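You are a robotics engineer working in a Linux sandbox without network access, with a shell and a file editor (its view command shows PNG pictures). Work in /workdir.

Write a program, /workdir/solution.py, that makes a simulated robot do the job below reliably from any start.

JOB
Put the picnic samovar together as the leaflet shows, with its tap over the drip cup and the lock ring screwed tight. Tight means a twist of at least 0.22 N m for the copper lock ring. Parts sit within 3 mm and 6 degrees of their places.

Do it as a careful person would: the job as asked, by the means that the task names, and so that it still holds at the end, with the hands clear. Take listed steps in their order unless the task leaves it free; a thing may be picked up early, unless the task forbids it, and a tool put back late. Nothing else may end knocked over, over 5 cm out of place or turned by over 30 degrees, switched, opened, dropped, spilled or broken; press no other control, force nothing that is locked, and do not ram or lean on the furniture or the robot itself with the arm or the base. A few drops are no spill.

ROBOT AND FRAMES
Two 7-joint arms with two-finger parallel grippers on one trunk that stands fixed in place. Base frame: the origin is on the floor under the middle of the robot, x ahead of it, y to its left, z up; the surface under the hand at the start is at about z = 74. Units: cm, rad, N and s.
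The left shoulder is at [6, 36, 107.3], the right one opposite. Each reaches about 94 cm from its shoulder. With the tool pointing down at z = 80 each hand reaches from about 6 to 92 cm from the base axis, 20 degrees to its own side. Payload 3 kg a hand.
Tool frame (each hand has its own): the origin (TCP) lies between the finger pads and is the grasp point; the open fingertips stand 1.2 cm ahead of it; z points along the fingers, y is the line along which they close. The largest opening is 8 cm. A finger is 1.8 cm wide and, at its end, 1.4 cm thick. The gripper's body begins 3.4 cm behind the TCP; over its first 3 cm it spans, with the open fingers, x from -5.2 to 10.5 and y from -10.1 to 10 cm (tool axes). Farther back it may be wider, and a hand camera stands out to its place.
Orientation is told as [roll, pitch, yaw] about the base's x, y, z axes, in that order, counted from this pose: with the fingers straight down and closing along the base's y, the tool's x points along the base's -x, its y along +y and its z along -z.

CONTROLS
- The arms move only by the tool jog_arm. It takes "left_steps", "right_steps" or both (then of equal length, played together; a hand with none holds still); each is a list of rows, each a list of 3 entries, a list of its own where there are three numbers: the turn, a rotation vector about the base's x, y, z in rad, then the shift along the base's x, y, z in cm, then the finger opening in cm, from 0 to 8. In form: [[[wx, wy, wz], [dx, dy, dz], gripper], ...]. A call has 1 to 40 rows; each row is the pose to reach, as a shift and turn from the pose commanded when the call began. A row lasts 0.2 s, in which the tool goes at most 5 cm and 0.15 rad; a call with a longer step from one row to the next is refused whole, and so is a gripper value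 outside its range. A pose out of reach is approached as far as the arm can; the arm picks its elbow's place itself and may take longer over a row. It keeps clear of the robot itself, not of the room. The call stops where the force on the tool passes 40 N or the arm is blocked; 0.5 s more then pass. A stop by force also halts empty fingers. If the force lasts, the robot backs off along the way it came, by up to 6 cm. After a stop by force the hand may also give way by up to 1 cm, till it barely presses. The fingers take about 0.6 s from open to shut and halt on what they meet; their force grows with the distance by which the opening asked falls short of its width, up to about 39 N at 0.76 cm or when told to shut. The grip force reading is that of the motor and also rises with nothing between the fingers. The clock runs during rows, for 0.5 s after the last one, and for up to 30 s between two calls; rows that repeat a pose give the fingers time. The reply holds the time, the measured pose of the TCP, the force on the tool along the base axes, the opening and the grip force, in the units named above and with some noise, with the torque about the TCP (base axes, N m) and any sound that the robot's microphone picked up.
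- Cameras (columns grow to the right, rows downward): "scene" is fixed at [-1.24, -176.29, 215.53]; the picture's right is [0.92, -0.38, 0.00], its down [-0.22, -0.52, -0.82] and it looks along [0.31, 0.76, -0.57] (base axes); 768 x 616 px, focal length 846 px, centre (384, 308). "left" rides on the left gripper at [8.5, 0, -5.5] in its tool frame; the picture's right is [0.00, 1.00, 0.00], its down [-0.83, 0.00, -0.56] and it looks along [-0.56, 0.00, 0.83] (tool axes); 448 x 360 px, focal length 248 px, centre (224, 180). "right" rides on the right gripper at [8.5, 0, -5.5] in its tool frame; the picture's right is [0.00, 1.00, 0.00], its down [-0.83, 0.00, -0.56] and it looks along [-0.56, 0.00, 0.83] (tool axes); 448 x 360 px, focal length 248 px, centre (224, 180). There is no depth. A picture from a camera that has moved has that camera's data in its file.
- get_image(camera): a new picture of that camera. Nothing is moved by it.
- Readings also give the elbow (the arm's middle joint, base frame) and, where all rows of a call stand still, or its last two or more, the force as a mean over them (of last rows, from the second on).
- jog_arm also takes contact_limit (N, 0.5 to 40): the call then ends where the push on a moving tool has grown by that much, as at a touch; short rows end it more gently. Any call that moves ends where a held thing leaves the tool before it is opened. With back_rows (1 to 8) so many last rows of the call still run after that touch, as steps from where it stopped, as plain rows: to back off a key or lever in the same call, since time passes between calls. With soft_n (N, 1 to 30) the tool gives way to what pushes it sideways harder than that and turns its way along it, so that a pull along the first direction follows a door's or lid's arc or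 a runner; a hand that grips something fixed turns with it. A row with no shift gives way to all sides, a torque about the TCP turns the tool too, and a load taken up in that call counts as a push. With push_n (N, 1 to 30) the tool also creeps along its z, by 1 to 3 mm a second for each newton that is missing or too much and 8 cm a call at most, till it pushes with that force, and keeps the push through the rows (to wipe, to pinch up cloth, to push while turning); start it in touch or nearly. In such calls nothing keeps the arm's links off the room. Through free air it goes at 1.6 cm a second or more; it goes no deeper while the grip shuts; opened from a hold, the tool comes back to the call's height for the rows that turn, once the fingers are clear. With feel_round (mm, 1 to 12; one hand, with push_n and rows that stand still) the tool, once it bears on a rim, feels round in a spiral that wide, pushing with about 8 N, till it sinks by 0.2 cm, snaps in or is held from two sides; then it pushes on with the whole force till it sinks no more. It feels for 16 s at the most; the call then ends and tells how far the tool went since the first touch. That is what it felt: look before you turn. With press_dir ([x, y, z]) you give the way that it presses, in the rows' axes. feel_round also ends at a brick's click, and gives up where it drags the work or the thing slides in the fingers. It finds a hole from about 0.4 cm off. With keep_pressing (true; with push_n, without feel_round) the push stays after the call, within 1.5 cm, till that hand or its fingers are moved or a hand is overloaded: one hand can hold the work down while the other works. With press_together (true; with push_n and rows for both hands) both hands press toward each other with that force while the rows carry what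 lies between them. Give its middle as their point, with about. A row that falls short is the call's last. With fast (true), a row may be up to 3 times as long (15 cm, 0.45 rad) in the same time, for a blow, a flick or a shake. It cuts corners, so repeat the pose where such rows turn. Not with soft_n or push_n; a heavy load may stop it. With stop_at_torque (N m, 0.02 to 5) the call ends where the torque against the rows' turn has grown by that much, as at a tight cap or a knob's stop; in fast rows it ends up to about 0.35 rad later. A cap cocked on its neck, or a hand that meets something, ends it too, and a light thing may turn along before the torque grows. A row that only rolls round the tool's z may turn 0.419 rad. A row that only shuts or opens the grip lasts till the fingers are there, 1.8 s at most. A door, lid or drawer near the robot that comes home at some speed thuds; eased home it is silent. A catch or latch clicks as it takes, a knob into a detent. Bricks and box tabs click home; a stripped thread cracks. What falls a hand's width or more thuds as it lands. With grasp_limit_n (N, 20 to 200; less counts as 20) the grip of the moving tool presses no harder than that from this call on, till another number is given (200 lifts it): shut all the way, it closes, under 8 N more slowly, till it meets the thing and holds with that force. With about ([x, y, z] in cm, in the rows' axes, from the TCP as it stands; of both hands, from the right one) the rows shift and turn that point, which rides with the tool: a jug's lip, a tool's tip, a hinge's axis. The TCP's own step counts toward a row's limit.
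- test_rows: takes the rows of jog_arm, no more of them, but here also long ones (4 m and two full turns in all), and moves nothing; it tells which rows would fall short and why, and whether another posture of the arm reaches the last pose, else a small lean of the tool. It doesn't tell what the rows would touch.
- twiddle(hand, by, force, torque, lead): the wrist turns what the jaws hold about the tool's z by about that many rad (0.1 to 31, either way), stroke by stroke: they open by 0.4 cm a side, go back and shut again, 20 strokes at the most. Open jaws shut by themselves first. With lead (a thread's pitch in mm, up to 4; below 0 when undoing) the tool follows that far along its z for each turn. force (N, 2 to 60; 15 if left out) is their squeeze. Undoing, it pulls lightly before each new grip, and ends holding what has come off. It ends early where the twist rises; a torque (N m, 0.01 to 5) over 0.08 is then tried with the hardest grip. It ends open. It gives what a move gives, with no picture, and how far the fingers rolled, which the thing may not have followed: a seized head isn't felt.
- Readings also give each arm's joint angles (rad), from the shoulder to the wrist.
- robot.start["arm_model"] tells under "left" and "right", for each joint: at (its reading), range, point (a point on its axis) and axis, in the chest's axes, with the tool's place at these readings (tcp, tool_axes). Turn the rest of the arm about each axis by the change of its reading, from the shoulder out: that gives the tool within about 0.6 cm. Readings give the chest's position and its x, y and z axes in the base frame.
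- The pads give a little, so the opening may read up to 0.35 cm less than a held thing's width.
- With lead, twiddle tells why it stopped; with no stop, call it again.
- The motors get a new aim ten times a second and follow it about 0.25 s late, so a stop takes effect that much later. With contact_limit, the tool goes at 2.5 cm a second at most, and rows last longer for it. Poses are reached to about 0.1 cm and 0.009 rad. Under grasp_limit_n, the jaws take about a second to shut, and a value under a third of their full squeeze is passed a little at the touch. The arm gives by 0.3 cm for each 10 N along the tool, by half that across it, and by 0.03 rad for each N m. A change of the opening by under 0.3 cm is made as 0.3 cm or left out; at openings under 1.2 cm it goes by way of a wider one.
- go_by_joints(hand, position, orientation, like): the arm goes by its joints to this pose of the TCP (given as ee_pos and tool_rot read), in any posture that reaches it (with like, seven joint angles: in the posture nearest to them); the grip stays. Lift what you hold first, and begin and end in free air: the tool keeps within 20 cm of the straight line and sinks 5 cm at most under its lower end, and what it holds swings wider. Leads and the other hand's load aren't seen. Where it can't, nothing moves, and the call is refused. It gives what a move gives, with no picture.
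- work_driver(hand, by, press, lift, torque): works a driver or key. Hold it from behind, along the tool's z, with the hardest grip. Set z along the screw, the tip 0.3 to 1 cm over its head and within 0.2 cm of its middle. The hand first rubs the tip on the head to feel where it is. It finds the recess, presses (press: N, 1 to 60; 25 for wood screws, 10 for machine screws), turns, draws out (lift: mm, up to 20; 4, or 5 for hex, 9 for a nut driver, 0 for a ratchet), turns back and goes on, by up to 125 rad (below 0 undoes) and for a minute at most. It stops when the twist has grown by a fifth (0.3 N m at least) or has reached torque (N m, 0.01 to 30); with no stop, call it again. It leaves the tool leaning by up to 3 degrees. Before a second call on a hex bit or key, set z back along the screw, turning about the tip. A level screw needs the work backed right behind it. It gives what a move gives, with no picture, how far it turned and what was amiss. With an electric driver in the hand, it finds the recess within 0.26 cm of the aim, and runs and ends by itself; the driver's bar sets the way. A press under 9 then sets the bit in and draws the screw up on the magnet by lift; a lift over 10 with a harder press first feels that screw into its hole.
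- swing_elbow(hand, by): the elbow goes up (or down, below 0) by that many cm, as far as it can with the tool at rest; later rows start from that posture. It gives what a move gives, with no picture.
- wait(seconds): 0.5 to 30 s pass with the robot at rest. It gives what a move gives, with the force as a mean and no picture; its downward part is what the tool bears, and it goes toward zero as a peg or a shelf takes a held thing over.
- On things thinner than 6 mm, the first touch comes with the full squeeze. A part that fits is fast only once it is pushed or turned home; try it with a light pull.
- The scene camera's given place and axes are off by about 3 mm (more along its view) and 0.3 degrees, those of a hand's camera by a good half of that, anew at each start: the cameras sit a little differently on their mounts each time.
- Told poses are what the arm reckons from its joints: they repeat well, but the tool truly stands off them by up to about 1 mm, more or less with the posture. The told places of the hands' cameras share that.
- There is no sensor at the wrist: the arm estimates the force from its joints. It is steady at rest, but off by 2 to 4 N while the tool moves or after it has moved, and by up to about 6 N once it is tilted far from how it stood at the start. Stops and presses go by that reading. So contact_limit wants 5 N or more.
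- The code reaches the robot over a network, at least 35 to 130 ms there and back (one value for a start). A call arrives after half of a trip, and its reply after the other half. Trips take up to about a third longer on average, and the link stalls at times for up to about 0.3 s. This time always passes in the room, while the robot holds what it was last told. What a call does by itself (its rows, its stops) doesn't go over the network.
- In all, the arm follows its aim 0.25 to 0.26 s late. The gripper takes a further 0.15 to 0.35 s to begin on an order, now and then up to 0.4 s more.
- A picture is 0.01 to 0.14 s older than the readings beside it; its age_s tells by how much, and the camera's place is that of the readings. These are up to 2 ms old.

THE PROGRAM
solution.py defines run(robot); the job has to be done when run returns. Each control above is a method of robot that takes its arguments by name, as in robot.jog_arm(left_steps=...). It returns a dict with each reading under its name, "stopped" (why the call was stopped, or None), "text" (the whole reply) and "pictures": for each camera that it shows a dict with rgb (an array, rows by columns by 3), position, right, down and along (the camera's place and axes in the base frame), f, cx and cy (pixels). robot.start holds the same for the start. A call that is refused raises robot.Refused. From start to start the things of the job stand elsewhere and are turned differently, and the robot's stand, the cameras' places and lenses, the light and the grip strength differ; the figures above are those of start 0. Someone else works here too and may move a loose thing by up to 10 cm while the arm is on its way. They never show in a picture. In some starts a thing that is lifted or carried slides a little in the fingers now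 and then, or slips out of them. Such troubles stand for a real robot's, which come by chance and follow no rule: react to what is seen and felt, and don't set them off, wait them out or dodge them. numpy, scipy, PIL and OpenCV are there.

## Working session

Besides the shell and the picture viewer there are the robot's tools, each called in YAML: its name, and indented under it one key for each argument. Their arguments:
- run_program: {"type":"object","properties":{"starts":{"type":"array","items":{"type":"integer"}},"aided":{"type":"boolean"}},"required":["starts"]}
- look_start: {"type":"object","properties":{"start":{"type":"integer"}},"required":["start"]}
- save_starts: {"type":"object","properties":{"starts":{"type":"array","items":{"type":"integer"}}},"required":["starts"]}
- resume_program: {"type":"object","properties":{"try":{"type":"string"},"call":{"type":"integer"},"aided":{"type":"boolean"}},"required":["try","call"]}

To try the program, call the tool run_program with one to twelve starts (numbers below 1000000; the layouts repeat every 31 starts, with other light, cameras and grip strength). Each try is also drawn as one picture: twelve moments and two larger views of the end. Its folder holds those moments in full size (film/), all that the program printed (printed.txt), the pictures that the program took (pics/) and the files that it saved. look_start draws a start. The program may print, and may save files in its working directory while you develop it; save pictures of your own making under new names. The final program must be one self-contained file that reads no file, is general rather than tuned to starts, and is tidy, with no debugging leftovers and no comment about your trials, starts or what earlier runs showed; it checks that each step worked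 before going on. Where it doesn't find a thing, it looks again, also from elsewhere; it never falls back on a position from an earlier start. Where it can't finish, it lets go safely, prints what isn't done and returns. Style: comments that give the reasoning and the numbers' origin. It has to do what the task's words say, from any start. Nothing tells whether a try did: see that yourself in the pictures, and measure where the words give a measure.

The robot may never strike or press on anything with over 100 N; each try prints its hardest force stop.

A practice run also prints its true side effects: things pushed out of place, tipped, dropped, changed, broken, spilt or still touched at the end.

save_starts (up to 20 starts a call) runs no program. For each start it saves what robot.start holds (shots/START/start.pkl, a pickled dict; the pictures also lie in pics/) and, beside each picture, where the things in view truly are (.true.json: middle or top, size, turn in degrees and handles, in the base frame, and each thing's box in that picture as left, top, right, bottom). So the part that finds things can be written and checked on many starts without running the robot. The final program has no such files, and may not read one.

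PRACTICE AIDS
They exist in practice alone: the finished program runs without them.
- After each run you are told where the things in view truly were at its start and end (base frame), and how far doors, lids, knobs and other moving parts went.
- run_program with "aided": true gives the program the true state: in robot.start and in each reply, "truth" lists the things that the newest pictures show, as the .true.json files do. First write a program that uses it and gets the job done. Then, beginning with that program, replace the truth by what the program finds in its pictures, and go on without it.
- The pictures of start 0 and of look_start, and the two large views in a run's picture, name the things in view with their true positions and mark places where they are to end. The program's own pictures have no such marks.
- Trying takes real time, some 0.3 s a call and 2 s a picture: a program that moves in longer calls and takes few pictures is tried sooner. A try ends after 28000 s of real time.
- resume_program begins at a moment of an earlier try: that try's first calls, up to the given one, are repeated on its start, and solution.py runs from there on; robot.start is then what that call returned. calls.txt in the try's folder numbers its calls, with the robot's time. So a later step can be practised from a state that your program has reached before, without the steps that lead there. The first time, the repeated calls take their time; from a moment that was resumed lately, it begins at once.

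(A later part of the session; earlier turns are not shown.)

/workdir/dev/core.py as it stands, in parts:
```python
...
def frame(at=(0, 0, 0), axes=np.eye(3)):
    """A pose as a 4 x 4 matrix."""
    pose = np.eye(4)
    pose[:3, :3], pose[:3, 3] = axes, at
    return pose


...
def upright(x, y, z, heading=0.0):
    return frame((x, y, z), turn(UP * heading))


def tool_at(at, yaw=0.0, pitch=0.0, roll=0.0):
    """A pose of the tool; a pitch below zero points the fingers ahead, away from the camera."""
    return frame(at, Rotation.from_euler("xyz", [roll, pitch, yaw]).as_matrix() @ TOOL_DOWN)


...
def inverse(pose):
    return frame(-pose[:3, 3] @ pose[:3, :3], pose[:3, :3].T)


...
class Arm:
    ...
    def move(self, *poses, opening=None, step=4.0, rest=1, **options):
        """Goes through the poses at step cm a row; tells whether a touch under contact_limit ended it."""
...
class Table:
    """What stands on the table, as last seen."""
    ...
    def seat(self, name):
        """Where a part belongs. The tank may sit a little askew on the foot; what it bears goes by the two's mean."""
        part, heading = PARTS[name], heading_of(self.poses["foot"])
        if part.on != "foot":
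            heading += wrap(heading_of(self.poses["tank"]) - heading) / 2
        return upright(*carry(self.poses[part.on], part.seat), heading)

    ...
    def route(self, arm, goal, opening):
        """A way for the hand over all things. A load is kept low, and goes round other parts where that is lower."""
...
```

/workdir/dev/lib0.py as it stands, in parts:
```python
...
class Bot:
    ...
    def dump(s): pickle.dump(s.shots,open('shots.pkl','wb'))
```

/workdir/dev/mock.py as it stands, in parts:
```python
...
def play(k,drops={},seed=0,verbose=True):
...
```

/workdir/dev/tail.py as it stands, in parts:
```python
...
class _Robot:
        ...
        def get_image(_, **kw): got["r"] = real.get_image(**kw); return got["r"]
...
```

```bash
cd /workdir && sed -n 1,30p dev/solution_v3.py; sed -n 395,840p dev/solution_v3.py
```

```text
"""Puts the picnic samovar together as its leaflet shows, and screws the lock ring tight.

The leaflet's steps: 1 foot, 2 drip cup and ash drawer, 3 grate, 4 tank with its tap over the cup,
5 tap key with its bow across the tap, 6 lid, 7 lock ring, 8 crown, 9 pot, 10 cover.

Each part has a small solid model. The cameras give no depth, so a part's pose is found by laying its
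model's edges on the edges in a hand camera's pictures. The same models give the clearances by which
arm, grasp and way are chosen. A part is measured from afar, from over it, between the open fingers,
in the hand, and at last in its seat, to which it is lowered by touch. One hand turns the ring while
the other keeps the tank from turning along.

Whatever is not seen or felt as expected raises a Mishap. The hands are then freed, the table is
surveyed anew, and the first open step is tried again.

Units are cm, rad and N. Poses are 4 x 4 matrices, in the base frame unless told otherwise.
"""
import collections
import contextlib
import copy
import functools
import itertools

import cv2
import numpy as np
from scipy.ndimage import gaussian_filter
from scipy.spatial.transform import Rotation

# ---------------------------------------------------------------- frames

UP = np.array([0.0, 0.0, 1.0])
    *(block(sorted((14.9 * x, 15.5 * x)), (-13.5, 13.5), (0, 1.4), ENAMEL) for x in (-1, 1)),
    *(block((-15.5, 15.5), sorted((12.9 * y, 13.5 * y)), (0, 1.4), ENAMEL) for y in (-1, 1)))

# on, seat: the part that it goes on, and where in that part's frame. entry: from where, counted from
# the seat, it slides in. hold: the grasp point. opening, width: of the fingers, round it and on it.
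# closing: the tool's yaws against the part that suit its faces. alike: the turns that change nothing.
# cants: tips of the closing line. The key's bow has seven sides and rolls between level pads; tipped
# by the slope of a side, one pad lies on that side and the other on the corner opposite.
Part = collections.namedtuple("Part", "on seat entry hold opening width closing alike cants", defaults=[(0,)])
ANY, HALF, ONE = np.arange(24) * np.pi / 12, np.array([0, np.pi]), np.zeros(1)
# The foot's weight lies toward the cup's end, and would tip it round pads that close across it. Its socket
# has twelve sides; these yaws lay the pads flat on the ones nearest to its length.
LENGTHWISE = np.radians([75, 105, 255, 285])
PARTS = {  # in the leaflet's order
    "foot": Part(None, None, UP * 0.3, (0, 0, 5.8), 8.0, 6.2, LENGTHWISE, ONE),
    "cup": Part("foot", (-10.98, 0, 0.4), UP * 0.35, (0, 0, 2.3), 7.6, 5.6, ANY, ANY),
    "drawer": Part("foot", (0, -4.05, 0.4), np.array([0, -7.2, 0]), (0, -1.75, 1.4), 3.5, 1.2, ONE + np.pi / 2, ONE),
    "grate": Part("foot", (0, 0, 4.6), UP * 1.4, (0, 0, 2.85), 2.3, 1.12, ANY, ANY),
    "tank": Part("foot", (0, 0, 5.2), UP * 0.8, (0, 0, 14.3), 6.5, 3.8, ANY, ONE),
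    "key": Part("tank", (-8.51, 0, 2.6), UP * 2.0, (0, 0, 3.75), 4.5, 2.46, HALF, HALF, (-0.18, 0.18)),
    "lid": Part("tank", (0, 0, 10.7), UP * 5.1, (0, 0, 2.85), 7.5, 4.93, ANY, ANY),
    "ring": Part("tank", (0, 0, 13.9), UP * 1.9, (0, 0, 1.35), 7.5, 5.57, ANY, ANY),
    "crown": Part("tank", (0, 0, 14.5), UP * 1.3, (0, 0, 2.6), 7.6, 5.74, ANY, ANY),
    "pot": Part("crown", (0, 0, 2.2), UP * 0.9, (0, 0, 6.4), 6.4, 4.45, ANY, ONE),
    "cover": Part("pot", (0, 0, 5.2), UP * 0.6, (0, 0, 2.9), 3.5, 1.29, ANY, ANY),
}
# Where a part that has fallen over can be pinched. face: the yaw of the closing line against the part, which
# also turns the point; None where any yaw will do.
Waist = collections.namedtuple("Waist", "point width face cant", defaults=[None, 0])
WAISTS = {
    "cup": [Waist((0, 0, 2.0), 5.62)],
    "drawer": [Waist((-1.6, 0, 1.0), 1.18, np.pi / 2), *(Waist((x, 0, 0.9), 4.24, np.pi / 2) for x in (1.5, 5.3))],
    "grate": [Waist((0, 0, 2.0), 1.12), Waist((0, 0, 0.25), 5.2)],
    "tank": [Waist((0, 0, 14.5), 3.8)],
    "key": [*(Waist((0, 0, 3.9), 2.46, 0, cant) for cant in PARTS["key"].cants), Waist((0, 0, 3.9), 0.48, np.pi / 2)],
    "lid": [Waist((0, 0, 2.1), 4.95), *(Waist((0, y, 0.6), 3.25) for y in (3.57, -3.57))],
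    "ring": [Waist((0, 0, 0.6), 5.55)],
    "crown": [Waist((0, 0, 2.6), 5.76)],
    "pot": [Waist((0, 0, 5.9), 4.43), Waist((0, 0, 3.1), 7.36)],
    "cover": [Waist((0, 0, 2.4), 1.32), Waist((0, 0, 0.75), 4.45)],
}
SPOUTED = ("tank", "pot")  # round bodies, whose turn shows only by their tap, spout and handles
LOOKALIKES = ("cup", "ring", "crown")  # all round, 5.6 to 5.8 cm wide and of a warm colour
RING_TRAVEL = 0.6  # from where its thread begins till it bears on the lid
RING_PITCH = 0.2   # a turn, right-handed
TAP, TAP_WIDTH = (-8.51, 0, 3.4), 1.96  # the middle of the tap's body; its width between the pads
TANK_LUGS = [TAP, (0, 7.8, 9.62), (0, -7.8, 9.62)]  # tap and handles; one of them sticks up from a fallen tank

# The hand in the tool's frame, from the task's figures and from the other hand's pictures.
FINGER = Shape(slab([(0, 1.2), (1.4, 1.2), (1.4, -0.35), (2.6, -2.1), (2.6, -3.4), (1.3, -3.4), (1.6, -2.1),
                     (0.75, -0.6), (0, -0.6)], (-0.9, 0.9)))
PAD_EDGES = np.array([[(0.75, 0.3, 1.04), (0.75, 0.78, 1.04)], [(0.75, 1.025, 0.94), (0.75, 1.025, -0.52)],
                      [(0.65, 0.775, -0.62), (-0.65, 0.775, -0.62)], [(-0.75, 0.25, -0.62), (-0.75, 0.68, -0.62)]])
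PALM = Shape(
    block((-2.1, 2.1), (-10.3, 10.3), (-11.0, -3.4)), block((-5.2, -2.1), (-1.4, 1.4), (-8.0, -4.5)),
    block((7.9, 10.6), (-1.3, 1.3), (-8.1, -5.1)), block((2.1, 7.9), (-1.0, 1.0), (-10.0, -7.0)),
    spun([(0, -27.0), (6.0, -27.0), (4.4, -10.5), (0, -10.5)], None))


def fingers(tool, opening):
    """Both fingers, as (shape, pose)."""
    return [(FINGER, tool @ upright(0, 0, 0, half) @ frame((0, opening / 2, 0))) for half in (0, np.pi)]


# ---------------------------------------------------------------- sight

CHANCE = 0.25  # the support that a wrong outline finds in clutter


class View:
    """A picture of a hand's camera, made ready for matching outlines in it."""
    CONTRAST = 8.0  # grey levels a pixel at which an edge counts half; grain stays under 3

    def __init__(self, picture, tool, opening, mount=np.zeros(3)):
        axes = Rotation.from_matrix(np.c_[picture["right"], picture["down"], picture["along"]]).as_matrix()
        self.pose = frame(picture["position"] + tool[:3, :3] @ mount, axes)
        self.eye, self.tool, self.f = self.pose[:3, 3], tool, picture["f"]
        self.centre = np.array([picture["cx"], picture["cy"]]) - 0.5  # pixel indices name a pixel's middle
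        self.fingers, self.opening = fingers(tool, opening), opening
        self.rgb = cv2.GaussianBlur(np.asarray(picture["rgb"], np.float32), (0, 0), 0.7)
        self.size = np.array(self.rgb.shape[1::-1])
        self.gx, self.gy = (cv2.Sobel(self.rgb, cv2.CV_32F, *order) / 8 for order in ((1, 0), (0, 1)))
        self.fields = {}

    def project(self, points):
        """Pixels of the points, and whether they lie in the picture."""
        local = (points - self.eye) @ self.pose[:3, :3]
        pixels = local[..., :2] / np.maximum(local[..., 2:], 1e-3) * self.f + self.centre
        return pixels, (local[..., 2] > 3) & (pixels > 3).all(-1) & (pixels < self.size - 4).all(-1)

    def across(self, points, ways):
        """For edge points: their normals in the picture, how far they move along these for a cm
        along each base axis, and how little their edge is foreshortened."""
        local, ways = (points - self.eye) @ self.pose[:3, :3], ways @ self.pose[:3, :3]
        ray = local[:, :2] / local[:, 2:]
        along = ways[:, :2] - ray * ways[:, 2:]
        normals = unit(along)[:, ::-1] * [1, -1]
        slopes = self.f * np.c_[normals, -(normals * ray).sum(1)] / local[:, 2:]
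        return normals, slopes @ self.pose[:3, :3].T, np.minimum(np.linalg.norm(along, axis=1), 1)

    def sample(self, image, pixels):
        index = np.clip(np.rint(pixels), 0, self.size - 1).astype(int)
        return image[index[..., 1], index[..., 0]]

    def field(self, blur):
        """The picture's edges as complex numbers of twice their normal's angle, spread by blur pixels.

        An outline that lies on its edges scores 1 in it, and clutter cancels out."""
        if 0 not in self.fields:
            gx, gy = self.gx, self.gy
            twice = (gx * gx - gy * gy).sum(2) + 2j * (gx * gy).sum(2)
            strength, angle = np.abs(twice), np.angle(twice) / 2
            u, v = np.meshgrid(*(np.arange(n, dtype=np.float32) for n in self.size))
            beside = [cv2.remap(strength, u + side * np.cos(angle), v + side * np.sin(angle), cv2.INTER_LINEAR)
                      for side in (-1, 1)]
            self.fields[0] = (strength >= np.maximum(*beside)) * twice / (strength + self.CONTRAST ** 2)
        if blur not in self.fields:
            wide = 2.5 * blur * gaussian_filter(self.fields[0], blur)  # 2.5 = sqrt(2 pi) restores a line's height
            self.fields[blur] = wide / np.maximum(np.abs(wide), 1)
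        return self.fields[blur]

    def nearest_edges(self, pixels, normals, reach):
        """How many pixels along each normal the likeliest edge lies, and how clear it is (0 to 1)."""
        steps = np.arange(-reach - 0.5, reach + 0.75, 0.5)
        line = np.float32(pixels[:, None] + steps[:, None] * normals[:, None])
        gx, gy = (cv2.remap(g, line[..., 0], line[..., 1], cv2.INTER_CUBIC) for g in (self.gx, self.gy))
        nx, ny = normals[:, None, :1], normals[:, None, 1:]
        over, along = np.linalg.norm(gx * nx + gy * ny, axis=2), np.linalg.norm(gy * nx - gx * ny, axis=2)
        middle = over[:, 1:-1]
        peak = (middle >= over[:, :-2]) & (middle > over[:, 2:]) & (middle > 2 * along[:, 1:-1])
        merit = peak * np.sqrt(middle) * np.exp(-(steps[1:-1] / reach) ** 2)
        best = merit.argmax(1) + 1
        before, top, after = (over[np.arange(len(best)), best + k] for k in (-1, 0, 1))
        offsets = steps[best] + 0.25 * (before - after) / np.minimum(before - 2 * top + after, -1e-6)
        found = merit.max(1) > 0
        return np.where(found, offsets, 0), found * top ** 2 / (top ** 2 + self.CONTRAST ** 2)

    def unhidden(self, points, others):
        """Which points are in the picture and behind neither a finger nor one of the other things."""
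        seen = self.project(points)[1]
        for shape, pose in [*self.fingers, *others]:
            if seen.any():
                back = inverse(pose)
                seen[seen] = ~shape.hides(carry(back, points[seen]), carry(back, self.eye))
        return seen

    def colours(self):
        """For each material, how much each pixel looks like it (0 to 1)."""
        # The fingers are grey, so they show the light's and the camera's colour cast.
        spots = [(0.9, side * (self.opening / 2 + 1.1 + 0.7 * max(0, -0.4 - z)), z)
                 for side in (-1, 1) for z in np.linspace(-1.5, 1, 12)]
        grey = np.median(np.log(self.sample(self.rgb, self.project(carry(self.tool, spots))[0]) + 8), 0)
        r, g, b = np.moveaxis(np.log(self.rgb + 8) - grey + grey.mean(), 2, 0)
        light = np.maximum(np.maximum(r, g), b) - np.percentile(g, 75)

        def rise(value, low, high):
            return np.clip((value - low) / (high - low), 0, 1)

        dark = rise(light, -1.2, -1.6)
        warm, red = rise(r - b, 0.45, 0.75), rise(r - g, 0.38, 0.55)
        return np.stack([
            np.maximum(warm * (1 - 0.6 * red), 0.5 * dark), warm * red,
            dark * rise(np.abs(r - b), 0.6, 0.3), np.maximum(rise(b - g, 0.15, 0.4), 0.3 * dark),
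            rise(r - b, 0.3, 0.5) * rise(r - g, 0.1, 0.25), rise(b - r, -0.1, 0.03) * (1 - dark)])


Sighting = collections.namedtuple("Sighting", "pose support share length")
SCATTER = np.random.default_rng(0).normal(size=(2500, 6)) * np.linspace(0, 1.6, 2500)[:, None] ** 0.5


def weight(seen):
    """How many more edge points speak for a sighting than would by chance."""
    return (seen.support - CHANCE) * seen.length


def doubled(normals):
    return (normals[:, 0] - 1j * normals[:, 1]) ** 2


def outline_in(view, shape, pose, others):
    """The edge points that the view should show, their directions, and the share that is in sight."""
    points, ways, _ = shape.edges(carry(inverse(pose), view.eye))
    seen = view.unhidden(carry(pose, points), others)
    return points[seen], ways[seen], seen.mean()


def fit(views, shape, expected, spread, others=(), about=None):
    """The pose near the expected one in which the shape's edges lie on the pictures' edges.

    spread: how far it may be off (1 sigma) along and round the axes of the frame `about`, which is
    the base's at the shape's middle if left out. support: the part of the outline that met an edge.
    """
    about = frame(carry(expected, shape.middle)) if about is None else about
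    spread, back = np.asarray(spread, float), inverse(about) @ expected

    def moved(change):
        return about @ frame(change[:3], turn(change[3:])) @ back

    def outlines(pose):
        found = [(view, *outline_in(view, shape, pose, others)) for view in views]
        return [entry for entry in found if len(entry[1]) >= 10]

    def settle(change, seen, reaches):
        for reach in reaches:
            pose = moved(change)
            normal, right, met, whole = np.diag(spread ** -2), -change / spread ** 2, 0, 0
            for view, points, ways, _ in seen:
                at = carry(pose, points)
                normals, slopes, length = view.across(at, ways @ pose[:3, :3].T)
                offsets, clear = view.nearest_edges(view.project(at)[0], normals, reach)
                weights = length * clear / (1 + (offsets / (0.3 * reach)) ** 2)
                jacobian = np.c_[slopes @ about[:3, :3],
                                 np.cross(at - carry(about, change[:3]), slopes) @ about[:3, :3]]
                normal, right = normal + (jacobian.T * weights) @ jacobian, right + jacobian.T @ (weights * offsets)
                # Edges are found to about 0.6 pixels, and the shapes are true to about 0.03 cm.
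                near = np.abs(offsets) < 0.6 + 0.03 * np.linalg.norm(slopes, axis=1)
                met, whole = met + (length * near * np.minimum(2 * clear, 1)).sum(), whole + length.sum()
            change = change + np.linalg.solve(normal, right)
        return met / whole, change

    seen = outlines(expected)
    if not seen:
        return Sighting(expected, 0.0, 0.0, 0)
    # Rims show two or three edges side by side, so scattered poses are rated first, to start on the right one.
    changes, rating = SCATTER * spread, -0.004 * (SCATTER ** 2).sum(1)
    turns = turn(changes[:, 3:]).transpose(0, 2, 1)
    for view, points, ways, _ in seen:
        some = thinned(len(points), 200)
        normals = view.across(carry(expected, points[some]), ways[some] @ expected[:3, :3].T)[0]
        pixels = view.project(carry(about, carry(back, points[some]) @ turns + changes[:, None, :3]))[0]
        rating = rating + (view.sample(view.field(2), pixels) * doubled(normals)).real.mean(1) / len(seen)
    _, change = max((settle(changes[k], seen, (3, 2)) for k in np.argsort(-rating)[:4]), key=lambda pair: pair[0])
    seen = outlines(moved(change)) or seen
    support, change = settle(change, seen, (3, 2, 2, 2))
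    return Sighting(moved(change), support, max(entry[3] for entry in seen), sum(len(entry[1]) for entry in seen))


def mount_error(view):
    """How far the camera truly sits from its told place (tool axes), by where it shows the dark pads."""
    ends = np.array([(PAD_EDGES + [0, view.opening / 2, 0]) * [1, side, 1] for side in (-1, 1)]).reshape(-1, 2, 3)
    points = carry(view.tool, np.linspace(ends[:, 0], ends[:, 1], 10).reshape(-1, 3))
    ways = np.tile(unit(ends[:, 1] - ends[:, 0]), (10, 1)) @ view.tool[:3, :3].T
    normals, slopes, _ = view.across(points, ways)
    # Five times the error that the task gives is searched, in steps of 1.5 pixels.
    shifts = np.array(list(itertools.product(np.arange(-15, 16) * 0.06, repeat=3)))
    pixels = view.project(points + shifts[:, None])[0]
    shift = shifts[(view.sample(view.field(1), pixels) * doubled(normals)).real.mean(1).argmax()]
    for reach in (3, 2, 2):
        offsets, clear = view.nearest_edges(view.project(points + shift)[0], normals, reach)
        weights = clear / (1 + (offsets / 0.8) ** 2)
        shift = shift + np.linalg.solve((slopes.T * weights) @ slopes + np.eye(3), slopes.T @ (weights * offsets))
    return -shift @ view.tool[:3, :3]


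def tint(view, shape, axes, places, free):
    """How well the colours suit the shape at each of the places; free masks what is known to be other things."""
    points, _, materials = shape.skin()
    some = thinned(len(points), 48)
    pixels, inside = view.project(places[:, None] + points[some] @ axes.T)
    u, v = np.moveaxis(np.clip(np.rint(pixels), 0, view.size - 1).astype(int), -1, 0)
    return np.where(inside & free[v, u], view.colours[materials[some], v, u], 0.2).mean(1)


def painted(view, things):
    """The pixels that the things cover, each solid taken as convex."""
    mask = np.zeros(view.size[::-1], np.uint8)
    for shape, pose in things:
        for solid in shape.solids * (shape is not TRAY):
            pixels, inside = view.project(carry(pose, solid.skin(0.7)[0]))
            if inside.any():
                cv2.fillConvexPoly(mask, cv2.convexHull(np.int32(np.clip(pixels + 0.5, -2000, 2000))), 1)
    return mask


def free_pixels(view, others):
    """The pixels that neither the fingers nor the other things account for."""
    return cv2.dilate(painted(view, [*view.fingers, *others]), np.ones((5, 5), np.uint8)) == 0


def coloured_pixels(view, shape, pose, free):
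    """How many of the pixels that the shape would cover have its colours, less a toll for each."""
    covered = (painted(view, [(shape, pose)]) > 0) & free
    return (view.colours[np.unique(shape.skin()[2])].max(0)[covered] - 0.3).sum()


def rate(view, shape, axes, places, step, free):
    """How much of the shape's outline lies on edges at each of the places, give or take half a step."""
    rating, sides = np.zeros(len(places)), shape.side_of((view.eye - places) @ axes)
    for side in np.unique(sides, axis=0):
        group = (sides == side).all(1)
        points, ways = (column @ axes.T for column in shape.outline_from(tuple(side)))
        normals, slopes, _ = view.across(points + places[group].mean(0), ways)
        blur = int(np.clip(round(0.6 * step * np.linalg.norm(slopes, axis=1).mean()), 1, 6))
        pixels, inside = view.project(places[group, None] + points)
        match = (view.sample(view.field(blur), pixels) * doubled(normals)).real - 0.1
        rating[group] = (match * (inside & view.sample(free, pixels))).sum(1)
    return rating


def search(view, shape, rests, ground, others):
    """Looks for the shape all over the table; gives the merit (0 to 1) and pose of the likeliest place.

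    rests: poses in which it may lie on a plane at z = 0. ground: gives a grid of places on the ground.
    Colour picks out places cheaply, the outline rates them, and a fit settles the best of them.
    """
    step, free = max(0.4, 0.07 * shape.radius), free_pixels(view, others)
    grid = ground(step)
    grid = grid[view.project(grid)[1] & (np.linalg.norm(grid - view.eye, axis=1) < 60)]
    wanted = view.colours[np.unique(shape.skin()[2])].max(0) * free
    near = cv2.dilate(np.uint8(cv2.blur(np.float32(wanted), (3, 3)) > 0.4), np.ones((15, 15), np.uint8))
    tinted = []
    for rest in rests:
        places = grid + rest[:3, 3] - carry(rest, shape.middle) * [1, 1, 0]
        places = places[view.sample(near, view.project(places + rest[:3, :3] @ shape.middle)[0]) > 0]
        tinted.append((rest[:3, :3], places, tint(view, shape, rest[:3, :3], places, free)))
    least = max([0.25, *np.sort(np.concatenate([colour for _, _, colour in tinted]))[-30000:][:1]])
    rated = []
    for axes, places, colour in tinted:
        places, colour = places[colour >= least], colour[colour >= least]
        rated += zip(rate(view, shape, axes, places, step, free) * np.sqrt(colour), places, itertools.repeat(axes))

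    tried = []
    for _, place, axes in sorted(rated, key=lambda entry: -entry[0])[:400]:
        if len(tried) < 6 and not any(apart(shape, frame(place, axes), other) < 3 * step for other in tried):
            tried.append(frame(place, axes))
    if not tried:
        return 0.0, None

    def merit_of(seen):
        colour = tint(view, shape, seen.pose[:3, :3], seen.pose[None, :3, 3], free)[0]
        return seen.support * min(1, 0.55 + colour) * min(1, 0.4 + seen.share)

    best = max((fit([view], shape, pose, resting(shape, pose, step), others) for pose in tried),
               key=lambda seen: (merit_of(seen) - CHANCE) * seen.length)
    best = righted(view, shape, best, others)
    return merit_of(best), best.pose


def righted(view, shape, seen, others, margin=0):
    """The sighting, or one at another heading that is better by a margin of edge points.

    A round body fits at any heading; only its tap, spout or handles tell the true one. These are
    thin, so their colour is counted too: a cm2 of it like the 15 edge points round it.
    """
    if shape.round:
        return seen
    place, free = seen.pose[:3, 3], free_pixels(view, others)
    turned = [turn(UP * angle) @ seen.pose[:3, :3] for angle in np.arange(0.2, 6.1, 0.05)]
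    likeliest = max(turned, key=lambda axes: rate(view, shape, axes, place[None], 0.4, free)[0])
    rivals = [fit([view], shape, frame(place, axes), resting(shape, seen.pose, 0.4), others)
              for axes in (likeliest, turn(UP * np.pi) @ seen.pose[:3, :3])]
    worth = 15 * (np.linalg.norm(place - view.eye) / view.f) ** 2
    return max([seen, *(rival for rival in rivals if rival.support > 0.75 * seen.support)],
               key=lambda one: (weight(one) + worth * coloured_pixels(view, shape, one.pose, free)
                                + margin * (one is seen)))


def stray_places(views, shape, ground, others):
    """Places, the likeliest first, where the views show the shape's colours and no known thing."""
    grid = ground(1.0) + UP * 0.35 * shape.radius
    colour, count = np.zeros((2, len(grid)))
    for view in views:
        free = free_pixels(view, others)
        stray = view.colours[np.unique(shape.skin()[2])].max(0) * free
        pixels, inside = view.project(grid)
        seen = inside & view.sample(free, pixels) & (np.linalg.norm(grid - view.eye, axis=1) < 70)
        # Blurred over a third of the shape's radius, which is 6 pixels a cm from a lookout.
        colour = colour + seen * np.sqrt(view.sample(gaussian_filter(stray, 2 * shape.radius), pixels))
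        count = count + seen
    rating, places = colour / (count + 0.5), []
    for k in np.argsort(-rating)[:(rating > 0.2).sum()]:
        if all(np.linalg.norm(grid[k] - place) > 1.5 * shape.radius for place in places):
            places.append(grid[k])
    return places


def tumbled(views, shape, place, level, others):
    """A few poses in which the shape may lie near the place, turned in whatever way.

    Random poses each climb toward a better match of colour and edges, and the worse ones drop out round by round.
    """
    random, frees = np.random.default_rng(0), [free_pixels(view, others) for view in views]
    skin, _, materials = (column[thinned(len(column), 64)] for column in shape.skin())

    def rate_all(axes, middles, blur):
        def placed(points):
            return (points - shape.middle) @ axes.transpose(0, 2, 1) + middles[:, None]

        body = placed(skin)
        rating = -0.3 * len(views) * np.maximum(level(middles) - 0.3 - body[..., 2].min(1), 0)  # sunk in the ground
        for view, free in zip(views, frees):
            pixels, inside = view.project(body)
            u, v = np.moveaxis(np.clip(np.rint(pixels), 0, view.size - 1).astype(int), -1, 0)
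            rating += np.where(inside & free[v, u], view.colours[materials, v, u], 0.3).mean(1)
            eyes = ((view.eye - middles)[:, None] @ axes)[:, 0] + shape.middle
            sides, which = np.unique(shape.side_of(eyes), axis=0, return_inverse=True)
            points, ways = np.stack([shape.sketch_from(tuple(side)) for side in sides], 1)[:, which.ravel()]
            pixels, inside = view.project(placed(points))
            du, dv = np.moveaxis(unit(view.project(placed(points + 0.1 * ways))[0] - pixels), -1, 0)
            match = (view.sample(view.field(blur), pixels) * (dv + 1j * du) ** 2).real
            rating += 1.5 * np.where(inside & view.sample(free, pixels), match, 0.1).mean(1)
        return rating

    count = 600 if shape.round else 3000  # which puts a start within about 0.2 rad of any pose
    axes = Rotation.from_quat(random.normal(size=(count, 4))).as_matrix()
    middles = place + 0.2 * shape.radius * random.normal(size=(count, 3))
    for stride, blur, tries, keep in ((0.15, 6, 12, count // 4), (0.07, 4, 24, count // 12), (0.03, 2, 48, count)):
        rating = rate_all(axes, middles, blur)
        for _ in range(tries):
            steps = stride * random.normal(size=(len(axes), 6)) * random.random((len(axes), 1))
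            turned, moved = turn(2 * steps[:, 3:]) @ axes, middles + shape.radius * steps[:, :3]
            new = rate_all(turned, moved, blur)
            up = new > rating
            axes[up], middles[up], rating[up] = turned[up], moved[up], new[up]
        best = np.argsort(-rating)[:keep]
        axes, middles = axes[best], middles[best]
    poses = []
    for pose in (frame(middle - turned @ shape.middle, turned) for turned, middle in zip(axes, middles)):
        if len(poses) < 8 and all(apart(shape, pose, other) > 0.3 * shape.radius for other in poses):
            poses.append(pose)
    return poses


def resting(shape, pose, slide):
    """The spread of a thing that may have slid that far (cm) on a level ground."""
    return [slide, slide, 0.1, 1e-4, 1e-4, 1e-4 if shape.round and pose[2, 2] ** 2 > 0.99 else slide / shape.radius]


def adrift(shape, slide):
    """The spread of a thing that may be off by that much in every way."""
    return [slide] * 3 + [slide / shape.radius] * 3


def apart(shape, one, two):
    """How far apart two poses put the shape: its middle's way plus its rim's."""
    angle = np.linalg.norm(one[:3, 2] - two[:3, 2] if shape.round else turn_vector(one[:3, :3] @ two[:3, :3].T))
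    return np.linalg.norm(carry(one, shape.middle) - carry(two, shape.middle)) + angle * shape.radius


def headings(shape, span=2 * np.pi):
    """Upright poses at headings so close that the shape's rim moves by about a step of the search."""
    count = 1 if shape.round else int(span / max(0.4 / shape.radius, 0.09))
    return [upright(0, 0, 0, span * k / count) for k in range(count)]
```

```bash
cd /workdir && cat > /tmp/body.py <<'E'

def _resumed(self):
    T=self.table; arm=self.arms[1]
    r=self.robot.get_image(camera='scene')
    def tray(r): return [(o['centre'],o['yaw']) for o in r['truth'] if o['name']=='china teapot tray'],[(o['centre'],o['yaw'],o['tilt']) for o in r['truth'] if o['name']=='blue china pot']
    T.trays=[upright(74.7,21.3,74,np.radians(-3)),upright(74.1,-43.1,74,np.radians(6))]
    T.poses={n:t[0] for n,t in _TRUTH.items()}
    T.seated=['foot','cup','drawer','grate','tank','key','lid','ring']
    for n in T.seated[1:]:
        if n not in T.poses: T.poses[n]=T.seat(n)
    crown=T.poses.pop('crown')
    T.poses['pot']=upright(76.4,-36.6,74.6,np.radians(6))@frame((0,-0.2,0))
    arm.held,arm.grip,arm.opening='crown',inverse(arm.pose)@crown,0
    goal=tool_at((75.3,-1.05,101.2),np.arctan2(0.4829,0.8757))
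    way=T.route(arm,goal,arm.width)
    print('start',arm.pose[:3,3],tray(r))
    for k in range(0,len(way),3):
        arm.move(*way[k:k+3],step=3.0,rest=0)
        r=self.robot.get_image(camera='scene')
        print(k,arm.pose[:3,3],tray(r))
        if arm.pose[1,3]>-15: break
_jrun=_resumed
E
cat dev/core.py dev/tail.py /tmp/body.py > solution.py; cmp dev/core.py dev/solution_v3.py; grep -n "TRAY_HALF =" -B2 -A4 dev/core.py
```

```text
390-STAND = Shape(spun([(0.6, 0), (1.2, 0), (1.2, 1.2), (0.6, 1.2)], WOOD))  # holds the key upright on its tray
391-KEY_IN_STAND = Shape(*SHAPES["key"].solids, *STAND.solids)
392:TRAY_HALF = np.array([15.5, 13.5])
393-TRAY = Shape(
394-    block((-15.2, 15.2), (-13.2, 13.2), (0, 0.6), ENAMEL),
395-    *(block(sorted((14.9 * x, 15.5 * x)), (-13.5, 13.5), (0, 1.4), ENAMEL) for x in (-1, 1)),
396-    *(block((-15.5, 15.5), sorted((12.9 * y, 13.5 * y)), (0, 1.4), ENAMEL) for y in (-1, 1)))
```

resume_program:
  try: "086_start116"
  call: 263
  aided: true

```text
start 116: the program ran to its end; ended at 519 s after 27 calls; force stops 0; side effects: picnic samovar pot on the floor; picnic samovar crown is still touched; picture: runs/088_start116/film.png
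truly, at the start (base frame, cm): samovar foot middle [78.8, -7.0, 77.0], turned -69.0 degrees; ash drawer middle [63.7, -39.7, 75.6], turned -84.0 degrees; samovar tank middle [78.0, 25.2, 82.5], turned -93.0 degrees; iron grate middle [73.3, 12.9, 76.0], turned -93.0 degrees; samovar ring lid middle [83.3, -48.1, 75.9], turned -84.0 degrees; tap key middle [64.3, 13.3, 77.2], turned -93.0 degrees; brass drip cup middle [64.1, 20.3, 75.9], turned -93.0 degrees; samovar crown middle [73.5, -51.2, 76.1], turned -84.0 degrees; blue china cover middle [65.0, -51.7, 76.1], turned -84.0 degrees; blue china pot middle [76.4, -36.6, 77.5], turned -84.0 degrees; copper lock ring middle [64.2, 28.8, 75.2], turned -93.0 degrees; samovar tank tray middle [74.7, 21.3, 74.9], turned -93.0 degrees; china teapot tray middle [74.1, -43.1, 74.7], turned -84.0 degrees
truly, at the end (base frame, cm): samovar foot middle [71.1, -2.0, 77.0], turned -75.0 degrees; ash drawer middle [75.7, -3.0, 75.4], turned -75.0 degrees; samovar tank middle [72.4, -1.7, 87.1], turned -78.0 degrees; samovar ring lid middle [75.2, -1.2, 91.2], turned -43.0 degrees; tap key middle [67.0, -2.9, 84.4], turned -77.0 degrees; brass drip cup middle [64.7, -3.8, 75.7], turned -167.0 degrees; samovar crown middle [66.4, -13.6, 85.8], turned -15.0 degrees; blue china cover middle [62.0, -47.0, 76.1], turned -86.0 degrees; copper lock ring middle [75.3, -1.1, 93.1], turned -133.0 degrees; china teapot tray middle [71.4, -38.8, 74.7], turned -86.0 degrees; samovar leaflet middle [103.6, -4.5, 87.3], turned -89.0 degrees; samovar tank tray middle [74.7, 21.3, 74.9], turned -93.0 degrees
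start [ 73.6  -51.1   78.74] ([([74.1, -43.1, 74.7], -84.0)], [([67.9, -38.2, 77.5], -87.0, 0)])
0 [ 72.05 -49.05  78.84] ([([74.1, -43.1, 74.7], -84.0)], [([67.9, -38.2, 77.5], -87.0, 0)])
3 [ 70.24 -46.01  79.65] ([([74.1, -43.1, 74.7], -84.0)], [([67.9, -38.1, 77.5], -87.0, 0)])
6 [ 68.2  -43.22  79.55] ([([74.1, -43.1, 74.7], -84.0)], [([67.3, -37.1, 77.5], -114.0, 0)])
9 [ 66.38 -40.01  79.58] ([([74.1, -43.1, 74.7], -84.0)], [([65.8, -33.8, 77.5], -120.0, 0)])
12 [ 65.05 -37.05  78.44] ([([72.9, -41.1, 74.7], -85.0)], [([64.1, -30.8, 77.6], -122.0, 0)])
15 [ 63.88 -34.21  79.42] ([([71.8, -39.2, 74.7], -85.0)], [([62.1, -28.3, 78.0], -115.0, 16)])
18 [ 62.83 -30.89  79.01] ([([71.4, -38.8, 74.7], -86.0)], [([58.3, -24.0, 77.7], 175.0, 88)])
21 [ 62.5  -28.17  79.28] ([([71.4, -38.8, 74.7], -86.0)], [([45.9, -23.0, 48.1], -4.0, 82)])
24 [ 62.5  -25.22  78.03] ([([71.4, -38.8, 74.7], -86.0)], [([49.4, -66.3, 3.0], 143.0, 1)])
27 [ 62.87 -22.11  77.65] ([([71.4, -38.8, 74.7], -86.0)], [([49.4, -66.2, 2.9], 170.0, 0)])
30 [ 63.65 -19.42  80.38] ([([71.4, -38.8, 74.7], -86.0)], [([49.4, -66.2, 2.9], 170.0, 0)])
33 [ 64.69 -16.35  85.04] ([([71.4, -38.8, 74.7], -86.0)], [([49.4, -66.2, 2.9], 170.0, 0)])
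36 [ 66.24 -13.46  86.88] ([([71.4, -38.8, 74.7], -86.0)], [([49.4, -66.2, 2.9], 170.0, 0)])
calls 27 time 519.0 pictures 0
```

```bash
cd /workdir && cp dev/solution_v3.py solution.py && sed -n 60,140p dev/mock.py; cat dev/data.py; cat dev/sv.py; sed -n 1466,1479p solution.py; nproc; ls -ld --time-style=full-iso runs/08[3-6]_* | awk '{print $6,substr($7,1,5),$9}'
```

```text
    "rolls downhill to a stable pose on a plane"
    pts=SHAPES[n].skin(0.4)[0]; c=pts.mean(0); R=p[:3,:3]; rng=np.random.default_rng(1)
    def h(R): return -((pts-c)@R[2]).min()
    for st in np.repeat([0.3 if n=='key' else 0.05,0.05,0.02,0.005],300):
        Q=turn(np.r_[rng.normal(size=2)*st,0])@R
        if h(Q)<h(R): R=Q
    q=frame(carry(p,c)-R@c,R)
    if tilt_of(q)<0.05: q=upright(*q[:3,3],heading_of(q))
    return T.grounded(n,q)
def play(k,drops={},seed=0,verbose=True):
    W=World(k,drops,seed)
    class V:
        def __init__(s,*a): pass
    core.View=V; core.mount_error=lambda v:np.zeros(3)
    def name_of(shape): return 'key' if shape is KEY_IN_STAND else NAME.get(id(shape),'foot')
    def fit(views,shape,expected,spread,others=(),about=None):
        if shape is TRAY: return Sighting(expected,0.6,1,500)
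        t=W.true[name_of(shape)]
        return Sighting(t,0.7,1,200) if apart(shape,t,expected)<1.5 else Sighting(expected,0.2,1,200)
    cnt=[0]
    def search(view,shape,rests,level,others):
        if shape is TRAY: cnt[0]+=1; return 0.6,W.true['trayL' if cnt[0]%2 else 'trayR']
        t=W.true[name_of(shape)]; return (0.7,t) if tilt_of(t)<0.1 else (0.1,t)
    core.fit=fit; core.search=search; core.righted=lambda view,shape,seen,*a:seen
    core.stray_places=lambda views,shape,level,others:[carry(W.true[name_of(shape)],shape.middle)]*bool(views)
    core.tumbled=lambda views,shape,place,level,others:[W.true[name_of(shape)]]
    g=core.Job.__dict__.get('_grasp',core.Job.grasp); core.Job._grasp=g
    def grasp(self,name,plan,*a):
        W.lastplan=(name,plan)
        if self.table.toppled(name): print('   grasp toppled',name,plan.arm.side,f'cost {plan.cost:.0f} w {plan.width}',plan.arm.angles(self.table.poses[name]@plan.grasp),'->',plan.arm.angles(plan.goal@plan.grasp),f'end tilt {tilt_of(plan.goal):.2f}')
        return g(self,name,plan,*a)
    core.Job.grasp=grasp
    wo=core.Table.__dict__.get('_wo',core.Table.way_out); core.Table._wo=wo
    def way_out(self,arm):
        r=wo(self,arm)
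        if r.any(): print('   slide',arm.held,r)
        return r
    core.Table.way_out=way_out
    W.job=core.Job(W); t0=time.time()
    try: W.job.run(); res='done'
    except Mishap as e: res=f'NOT DONE {e}'
    except Exception: res=traceback.format_exc()[-330:]
    print(k,drops,res,W.n,'calls',round(time.time()-t0),'s',flush=True)
if __name__=='__main__':
    for k in eval(sys.argv[1]): play(k,eval(sys.argv[2]) if len(sys.argv)>2 else {},k)
import sys; sys.path.append('dev')
import pickle,numpy as np,cv2,json,glob,time
from core import *
from mont import mont
np.set_printoptions(suppress=True,precision=2,linewidth=200)
STARTS=list(range(20))+list(range(31,51))
NAMES={'samovar foot':'foot','ash drawer':'drawer','samovar tank':'tank','iron grate':'grate','samovar ring lid':'lid','tap key':'key','brass drip cup':'cup','samovar crown':'crown','blue china cover':'cover','blue china pot':'pot','copper lock ring':'ring','samovar tank tray':'trayL','china teapot tray':'trayR'}
OFF={'foot':(4.18,0),'drawer':(0,-1.87),'tank':(2.87,0),'pot':(0,-0.2)}
def true_pose(o):
    n=NAMES[o['name']]; T=upright(o['centre'][0],o['centre'][1],o['foot_top_z'][0],np.radians(o['yaw']+90)); return T@frame((*OFF.get(n,(0,0)),0))
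def load(k):
    s=pickle.load(open(f'shots/{k}/start.pkl','rb')); tr={}
    for f in glob.glob(f'shots/{k}/pics/*.true.json'):
        d=json.load(open(f))
        for o in (d if isinstance(d,list) else d.get('things',d.get('truth',[]))):
            if o['name'] in NAMES: tr[NAMES[o['name']]]=true_pose(o)
    return s,tr
def tool_of(s,h): return frame(s[h+'_ee_pos'],Rotation.from_euler('xyz',s[h+'_tool_rot']).as_matrix()@TOOL_DOWN)
def view(s,h,mount=np.zeros(3)):
    v=View(s['pictures'][h],tool_of(s,h),s[h+'_width'],mount); v.raw=s['pictures'][h]['rgb']; return v
def overlay(v,things,k=3,pad=12,size=None,crop=True,others=()):
    uv=[];fl=[]
    for sh,pose in things:
        p,w,pr=sh.edges(carry(inverse(pose),v.eye)); X=carry(pose,p); ok=v.unhidden(X,[t for t in [*things,*others] if t[1] is not pose]); uv.append(v.project(X)[0][ok]); fl.append(pr[ok])
    uv=np.concatenate(uv); fl=np.concatenate(fl)
    lo,hi=np.array([0,0]),v.size
    if crop and len(uv): lo=np.maximum(uv.min(0)-pad,0).astype(int); hi=np.minimum(uv.max(0)+pad,v.size).astype(int)
    if size: k=min(size[0]/(hi-lo)[0],size[1]/(hi-lo)[1])
    im=cv2.resize(v.raw[lo[1]:hi[1],lo[0]:hi[0]],None,fx=k,fy=k,interpolation=cv2.INTER_CUBIC); im=(255*(im/255.)**0.75).astype(np.uint8)
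    for q,f in zip((uv-lo+0.5)*k-0.5,fl): cv2.circle(im,(int(round(q[0])),int(round(q[1]))),1 if k>2.5 else 0,(255,0,0) if f else (0,255,0),-1)
    return im[::-1,::-1].copy()
from data import *
import glob
def shots(run):
    return pickle.load(open(glob.glob(f'runs/{run:03d}_*/shots.pkl')[0],'rb'))
def vw(s):
    v=View(s['picture'],s['tool'],s['width'],s['mount']); v.raw=s['picture']['rgb']; return v
def show(run,idx,out='dev/a.png',size=(620,480),names=None,truth=False,crop=False):
    S=shots(run); ims=[]
    for i in idx:
        s=S[i]; v=vw(s); P=dict(s['poses'])
        if s['held']: P[s['held']]=s['tool']@s['grip']
        for n,p,_ in s['fits']:
            if n in SHAPES: P[n]=p
        if truth: P.update({n:t[0] for n,t in s['truth'].items()})
        th=[(SHAPES[n],p) for n,p in P.items() if names is None or n in names]
        im=overlay(v,th,size=size,crop=crop,others=[(SHAPES[n],p) for n,p in P.items() if names is not None and n not in names]) if th else cv2.resize(v.raw,None,fx=size[0]/448,fy=size[0]/448)[::-1,::-1].copy()
        cv2.putText(im,f'{i} c{s["call"]}',(4,16),0,0.5,(255,255,0),1); ims.append(im)
    return ims

def shots(run,start=None):
    return pickle.load(open(glob.glob(f'runs/{run:03d}_start{"*" if start is None else start}/shots.pkl')[0],'rb'))
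        return site if cost < np.inf else foot  # with no free place, each step has to make its own room


# ---------------------------------------------------------------- the job

SURE, DOUBTFUL = 0.42, 0.3  # supports: a part's true outline gets 0.5 to 0.9, a wrong one about CHANCE
# Places of the TCP, 30 cm over the table. The first three show all of it; the others look behind things.
LOOKOUTS = [(60, -32), (60, 30), (60, 1), (64, -52), (64, 52), (70, -16), (70, 16), (50, -12), (50, 12)]
TWIST = 0.37  # N m: the 0.22 asked for, and 2.5 times the noise of a difference of two readings
STROKE = 4.1  # rad of the wrist's 5.7, well clear of its stops
ASKEW = np.radians(3)  # a part turned by more is set right: half of what the task allows
TRIES = 7  # for each of the leaflet's steps


2
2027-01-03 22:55 runs/083_start82
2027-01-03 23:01 runs/084_start102
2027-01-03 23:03 runs/084_start103
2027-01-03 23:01 runs/084_start112
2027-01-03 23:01 runs/084_start85
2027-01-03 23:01 runs/084_start88
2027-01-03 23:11 runs/085_start102
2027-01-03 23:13 runs/085_start103
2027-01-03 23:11 runs/085_start112
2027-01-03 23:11 runs/085_start47
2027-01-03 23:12 runs/085_start83
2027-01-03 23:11 runs/085_start85
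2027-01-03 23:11 runs/085_start88
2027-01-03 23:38 runs/086_start113
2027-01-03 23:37 runs/086_start114
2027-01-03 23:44 runs/086_start115
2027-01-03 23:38 runs/086_start116
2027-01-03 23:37 runs/086_start117
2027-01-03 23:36 runs/086_start118
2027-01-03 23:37 runs/086_start119
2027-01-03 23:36 runs/086_start120
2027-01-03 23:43 runs/086_start61
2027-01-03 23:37 runs/086_start90
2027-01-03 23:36 runs/086_start91
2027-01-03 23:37 runs/086_start92
```

```bash
cd /workdir && cat > dev/carries.py <<'E'
"records every pick and the carry after it on the mock"
import sys; sys.path.insert(0,'dev')
from mock import *
REC=[]
_r=core.Table.route
def route(self,arm,goal,opening):
    way=_r(self,arm,goal,opening)
    if arm.held:
        REC.append(dict(k=K,name=arm.held,side=arm.side,sign=arm.sign,poses=dict(self.poses),seated=list(self.seated),trays=self.trays,stands=self.stands,way=way,grip=arm.grip,width=arm.width,source=arm.source,shoulder=arm.shoulder))
    return way
core.Table.route=route
for K in eval(sys.argv[1]): play(K,{},K)
pickle.dump(REC,open(sys.argv[2],'wb'))
E
(OMP_NUM_THREADS=1 timeout 500 python3 dev/carries.py "range(0,8)" /tmp/c1.pkl & OMP_NUM_THREADS=1 timeout 500 python3 dev/carries.py "range(8,16)" /tmp/c2.pkl; wait)
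```

```text
   set down foot tilt 0.0 -> 0.0
the fingers missed the tap; trying again
the fingers missed the tap; trying again
the fingers missed the tap; trying again
the fingers missed the tap; trying again
the fingers missed the tap; trying again
the fingers missed the tap; trying again
8 {} NOT DONE the fingers missed the tap 356 calls 37 s
   set down foot tilt 0.0 -> 0.0
the fingers missed the tap; trying again
the fingers missed the tap; trying again
the fingers missed the tap; trying again
the fingers missed the tap; trying again
the fingers missed the tap; trying again
the fingers missed the tap; trying again
0 {} NOT DONE the fingers missed the tap 361 calls 43 s
   set down foot tilt 0.0 -> 0.0
the fingers missed the tap; trying again
the fingers missed the tap; trying again
the fingers missed the tap; trying again
the fingers missed the tap; trying again
the fingers missed the tap; trying again
the fingers missed the tap; trying again
9 {} NOT DONE the fingers missed the tap 358 calls 36 s
   set down foot tilt 0.0 -> 0.0
the fingers missed the tap; trying again
the fingers missed the tap; trying again
the fingers missed the tap; trying again
the fingers missed the tap; trying again
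the fingers missed the tap; trying again
the fingers missed the tap; trying again
1 {} NOT DONE the fingers missed the tap 357 calls 40 s
   set down foot tilt 0.0 -> 0.0
the fingers missed the tap; trying again
the fingers missed the tap; trying again
the fingers missed the tap; trying again
the fingers missed the tap; trying again
the fingers missed the tap; trying again
the fingers missed the tap; trying again
2 {} NOT DONE the fingers missed the tap 359 calls 40 s
   set down foot tilt 0.0 -> 0.0
the fingers missed the tap; trying again
the fingers missed the tap; trying again
the fingers missed the tap; trying again
the fingers missed the tap; trying again
the fingers missed the tap; trying again
the fingers missed the tap; trying again
3 {} NOT DONE the fingers missed the tap 359 calls 34 s
   set down foot tilt 0.0 -> 0.0
the fingers missed the tap; trying again
the fingers missed the tap; trying again
the fingers missed the tap; trying again
the fingers missed the tap; trying again
the fingers missed the tap; trying again
the fingers missed the tap; trying again
4 {} NOT DONE the fingers missed the tap 360 calls 63 s
   set down foot tilt 0.0 -> 0.0
the fingers missed the tap; trying again
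the fingers missed the tap; trying again
the fingers missed the tap; trying again
the fingers missed the tap; trying again
the fingers missed the tap; trying again
the fingers missed the tap; trying again
10 {} NOT DONE the fingers missed the tap 370 calls 152 s
the fingers missed the tap; trying again
the fingers missed the tap; trying again
the fingers missed the tap; trying again
the fingers missed the tap; trying again
the fingers missed the tap; trying again
the fingers missed the tap; trying again
5 {} NOT DONE the fingers missed the tap 347 calls 37 s
   set down foot tilt 0.0 -> 0.0
the fingers missed the tap; trying again
the fingers missed the tap; trying again
the fingers missed the tap; trying again
the fingers missed the tap; trying again
the fingers missed the tap; trying again
the fingers missed the tap; trying again
11 {} NOT DONE the fingers missed the tap 359 calls 51 s
   set down foot tilt 0.0 -> 0.0
the fingers missed the tap; trying again
the fingers missed the tap; trying again
the fingers missed the tap; trying again
the fingers missed the tap; trying again
the fingers missed the tap; trying again
the fingers missed the tap; trying again
6 {} NOT DONE the fingers missed the tap 360 calls 32 s
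   set down foot tilt 0.0 -> 0.0
the fingers missed the tap; trying again
the fingers missed the tap; trying again
the fingers missed the tap; trying again
the fingers missed the tap; trying again
the fingers missed the tap; trying again
the fingers missed the tap; trying again
12 {} NOT DONE the fingers missed the tap 359 calls 33 s
   set down foot tilt 0.0 -> 0.0
the fingers missed the tap; trying again
the fingers missed the tap; trying again
the fingers missed the tap; trying again
the fingers missed the tap; trying again
the fingers missed the tap; trying again
the fingers missed the tap; trying again
7 {} NOT DONE the fingers missed the tap 356 calls 24 s
   set down foot tilt 0.0 -> 0.0
the fingers missed the tap; trying again
the fingers missed the tap; trying again
the fingers missed the tap; trying again
the fingers missed the tap; trying again
the fingers missed the tap; trying again
the fingers missed the tap; trying again
13 {} NOT DONE the fingers missed the tap 357 calls 26 s
   set down foot tilt 0.0 -> 0.0
the fingers missed the tap; trying again
the fingers missed the tap; trying again
the fingers missed the tap; trying again
the fingers missed the tap; trying again
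the fingers missed the tap; trying again
the fingers missed the tap; trying again
14 {} NOT DONE the fingers missed the tap 357 calls 29 s
   set down foot tilt 0.0 -> 0.0
the fingers missed the tap; trying again
the fingers missed the tap; trying again
the fingers missed the tap; trying again
the fingers missed the tap; trying again
the fingers missed the tap; trying again
the fingers missed the tap; trying again
15 {} NOT DONE the fingers missed the tap 357 calls 24 s
```

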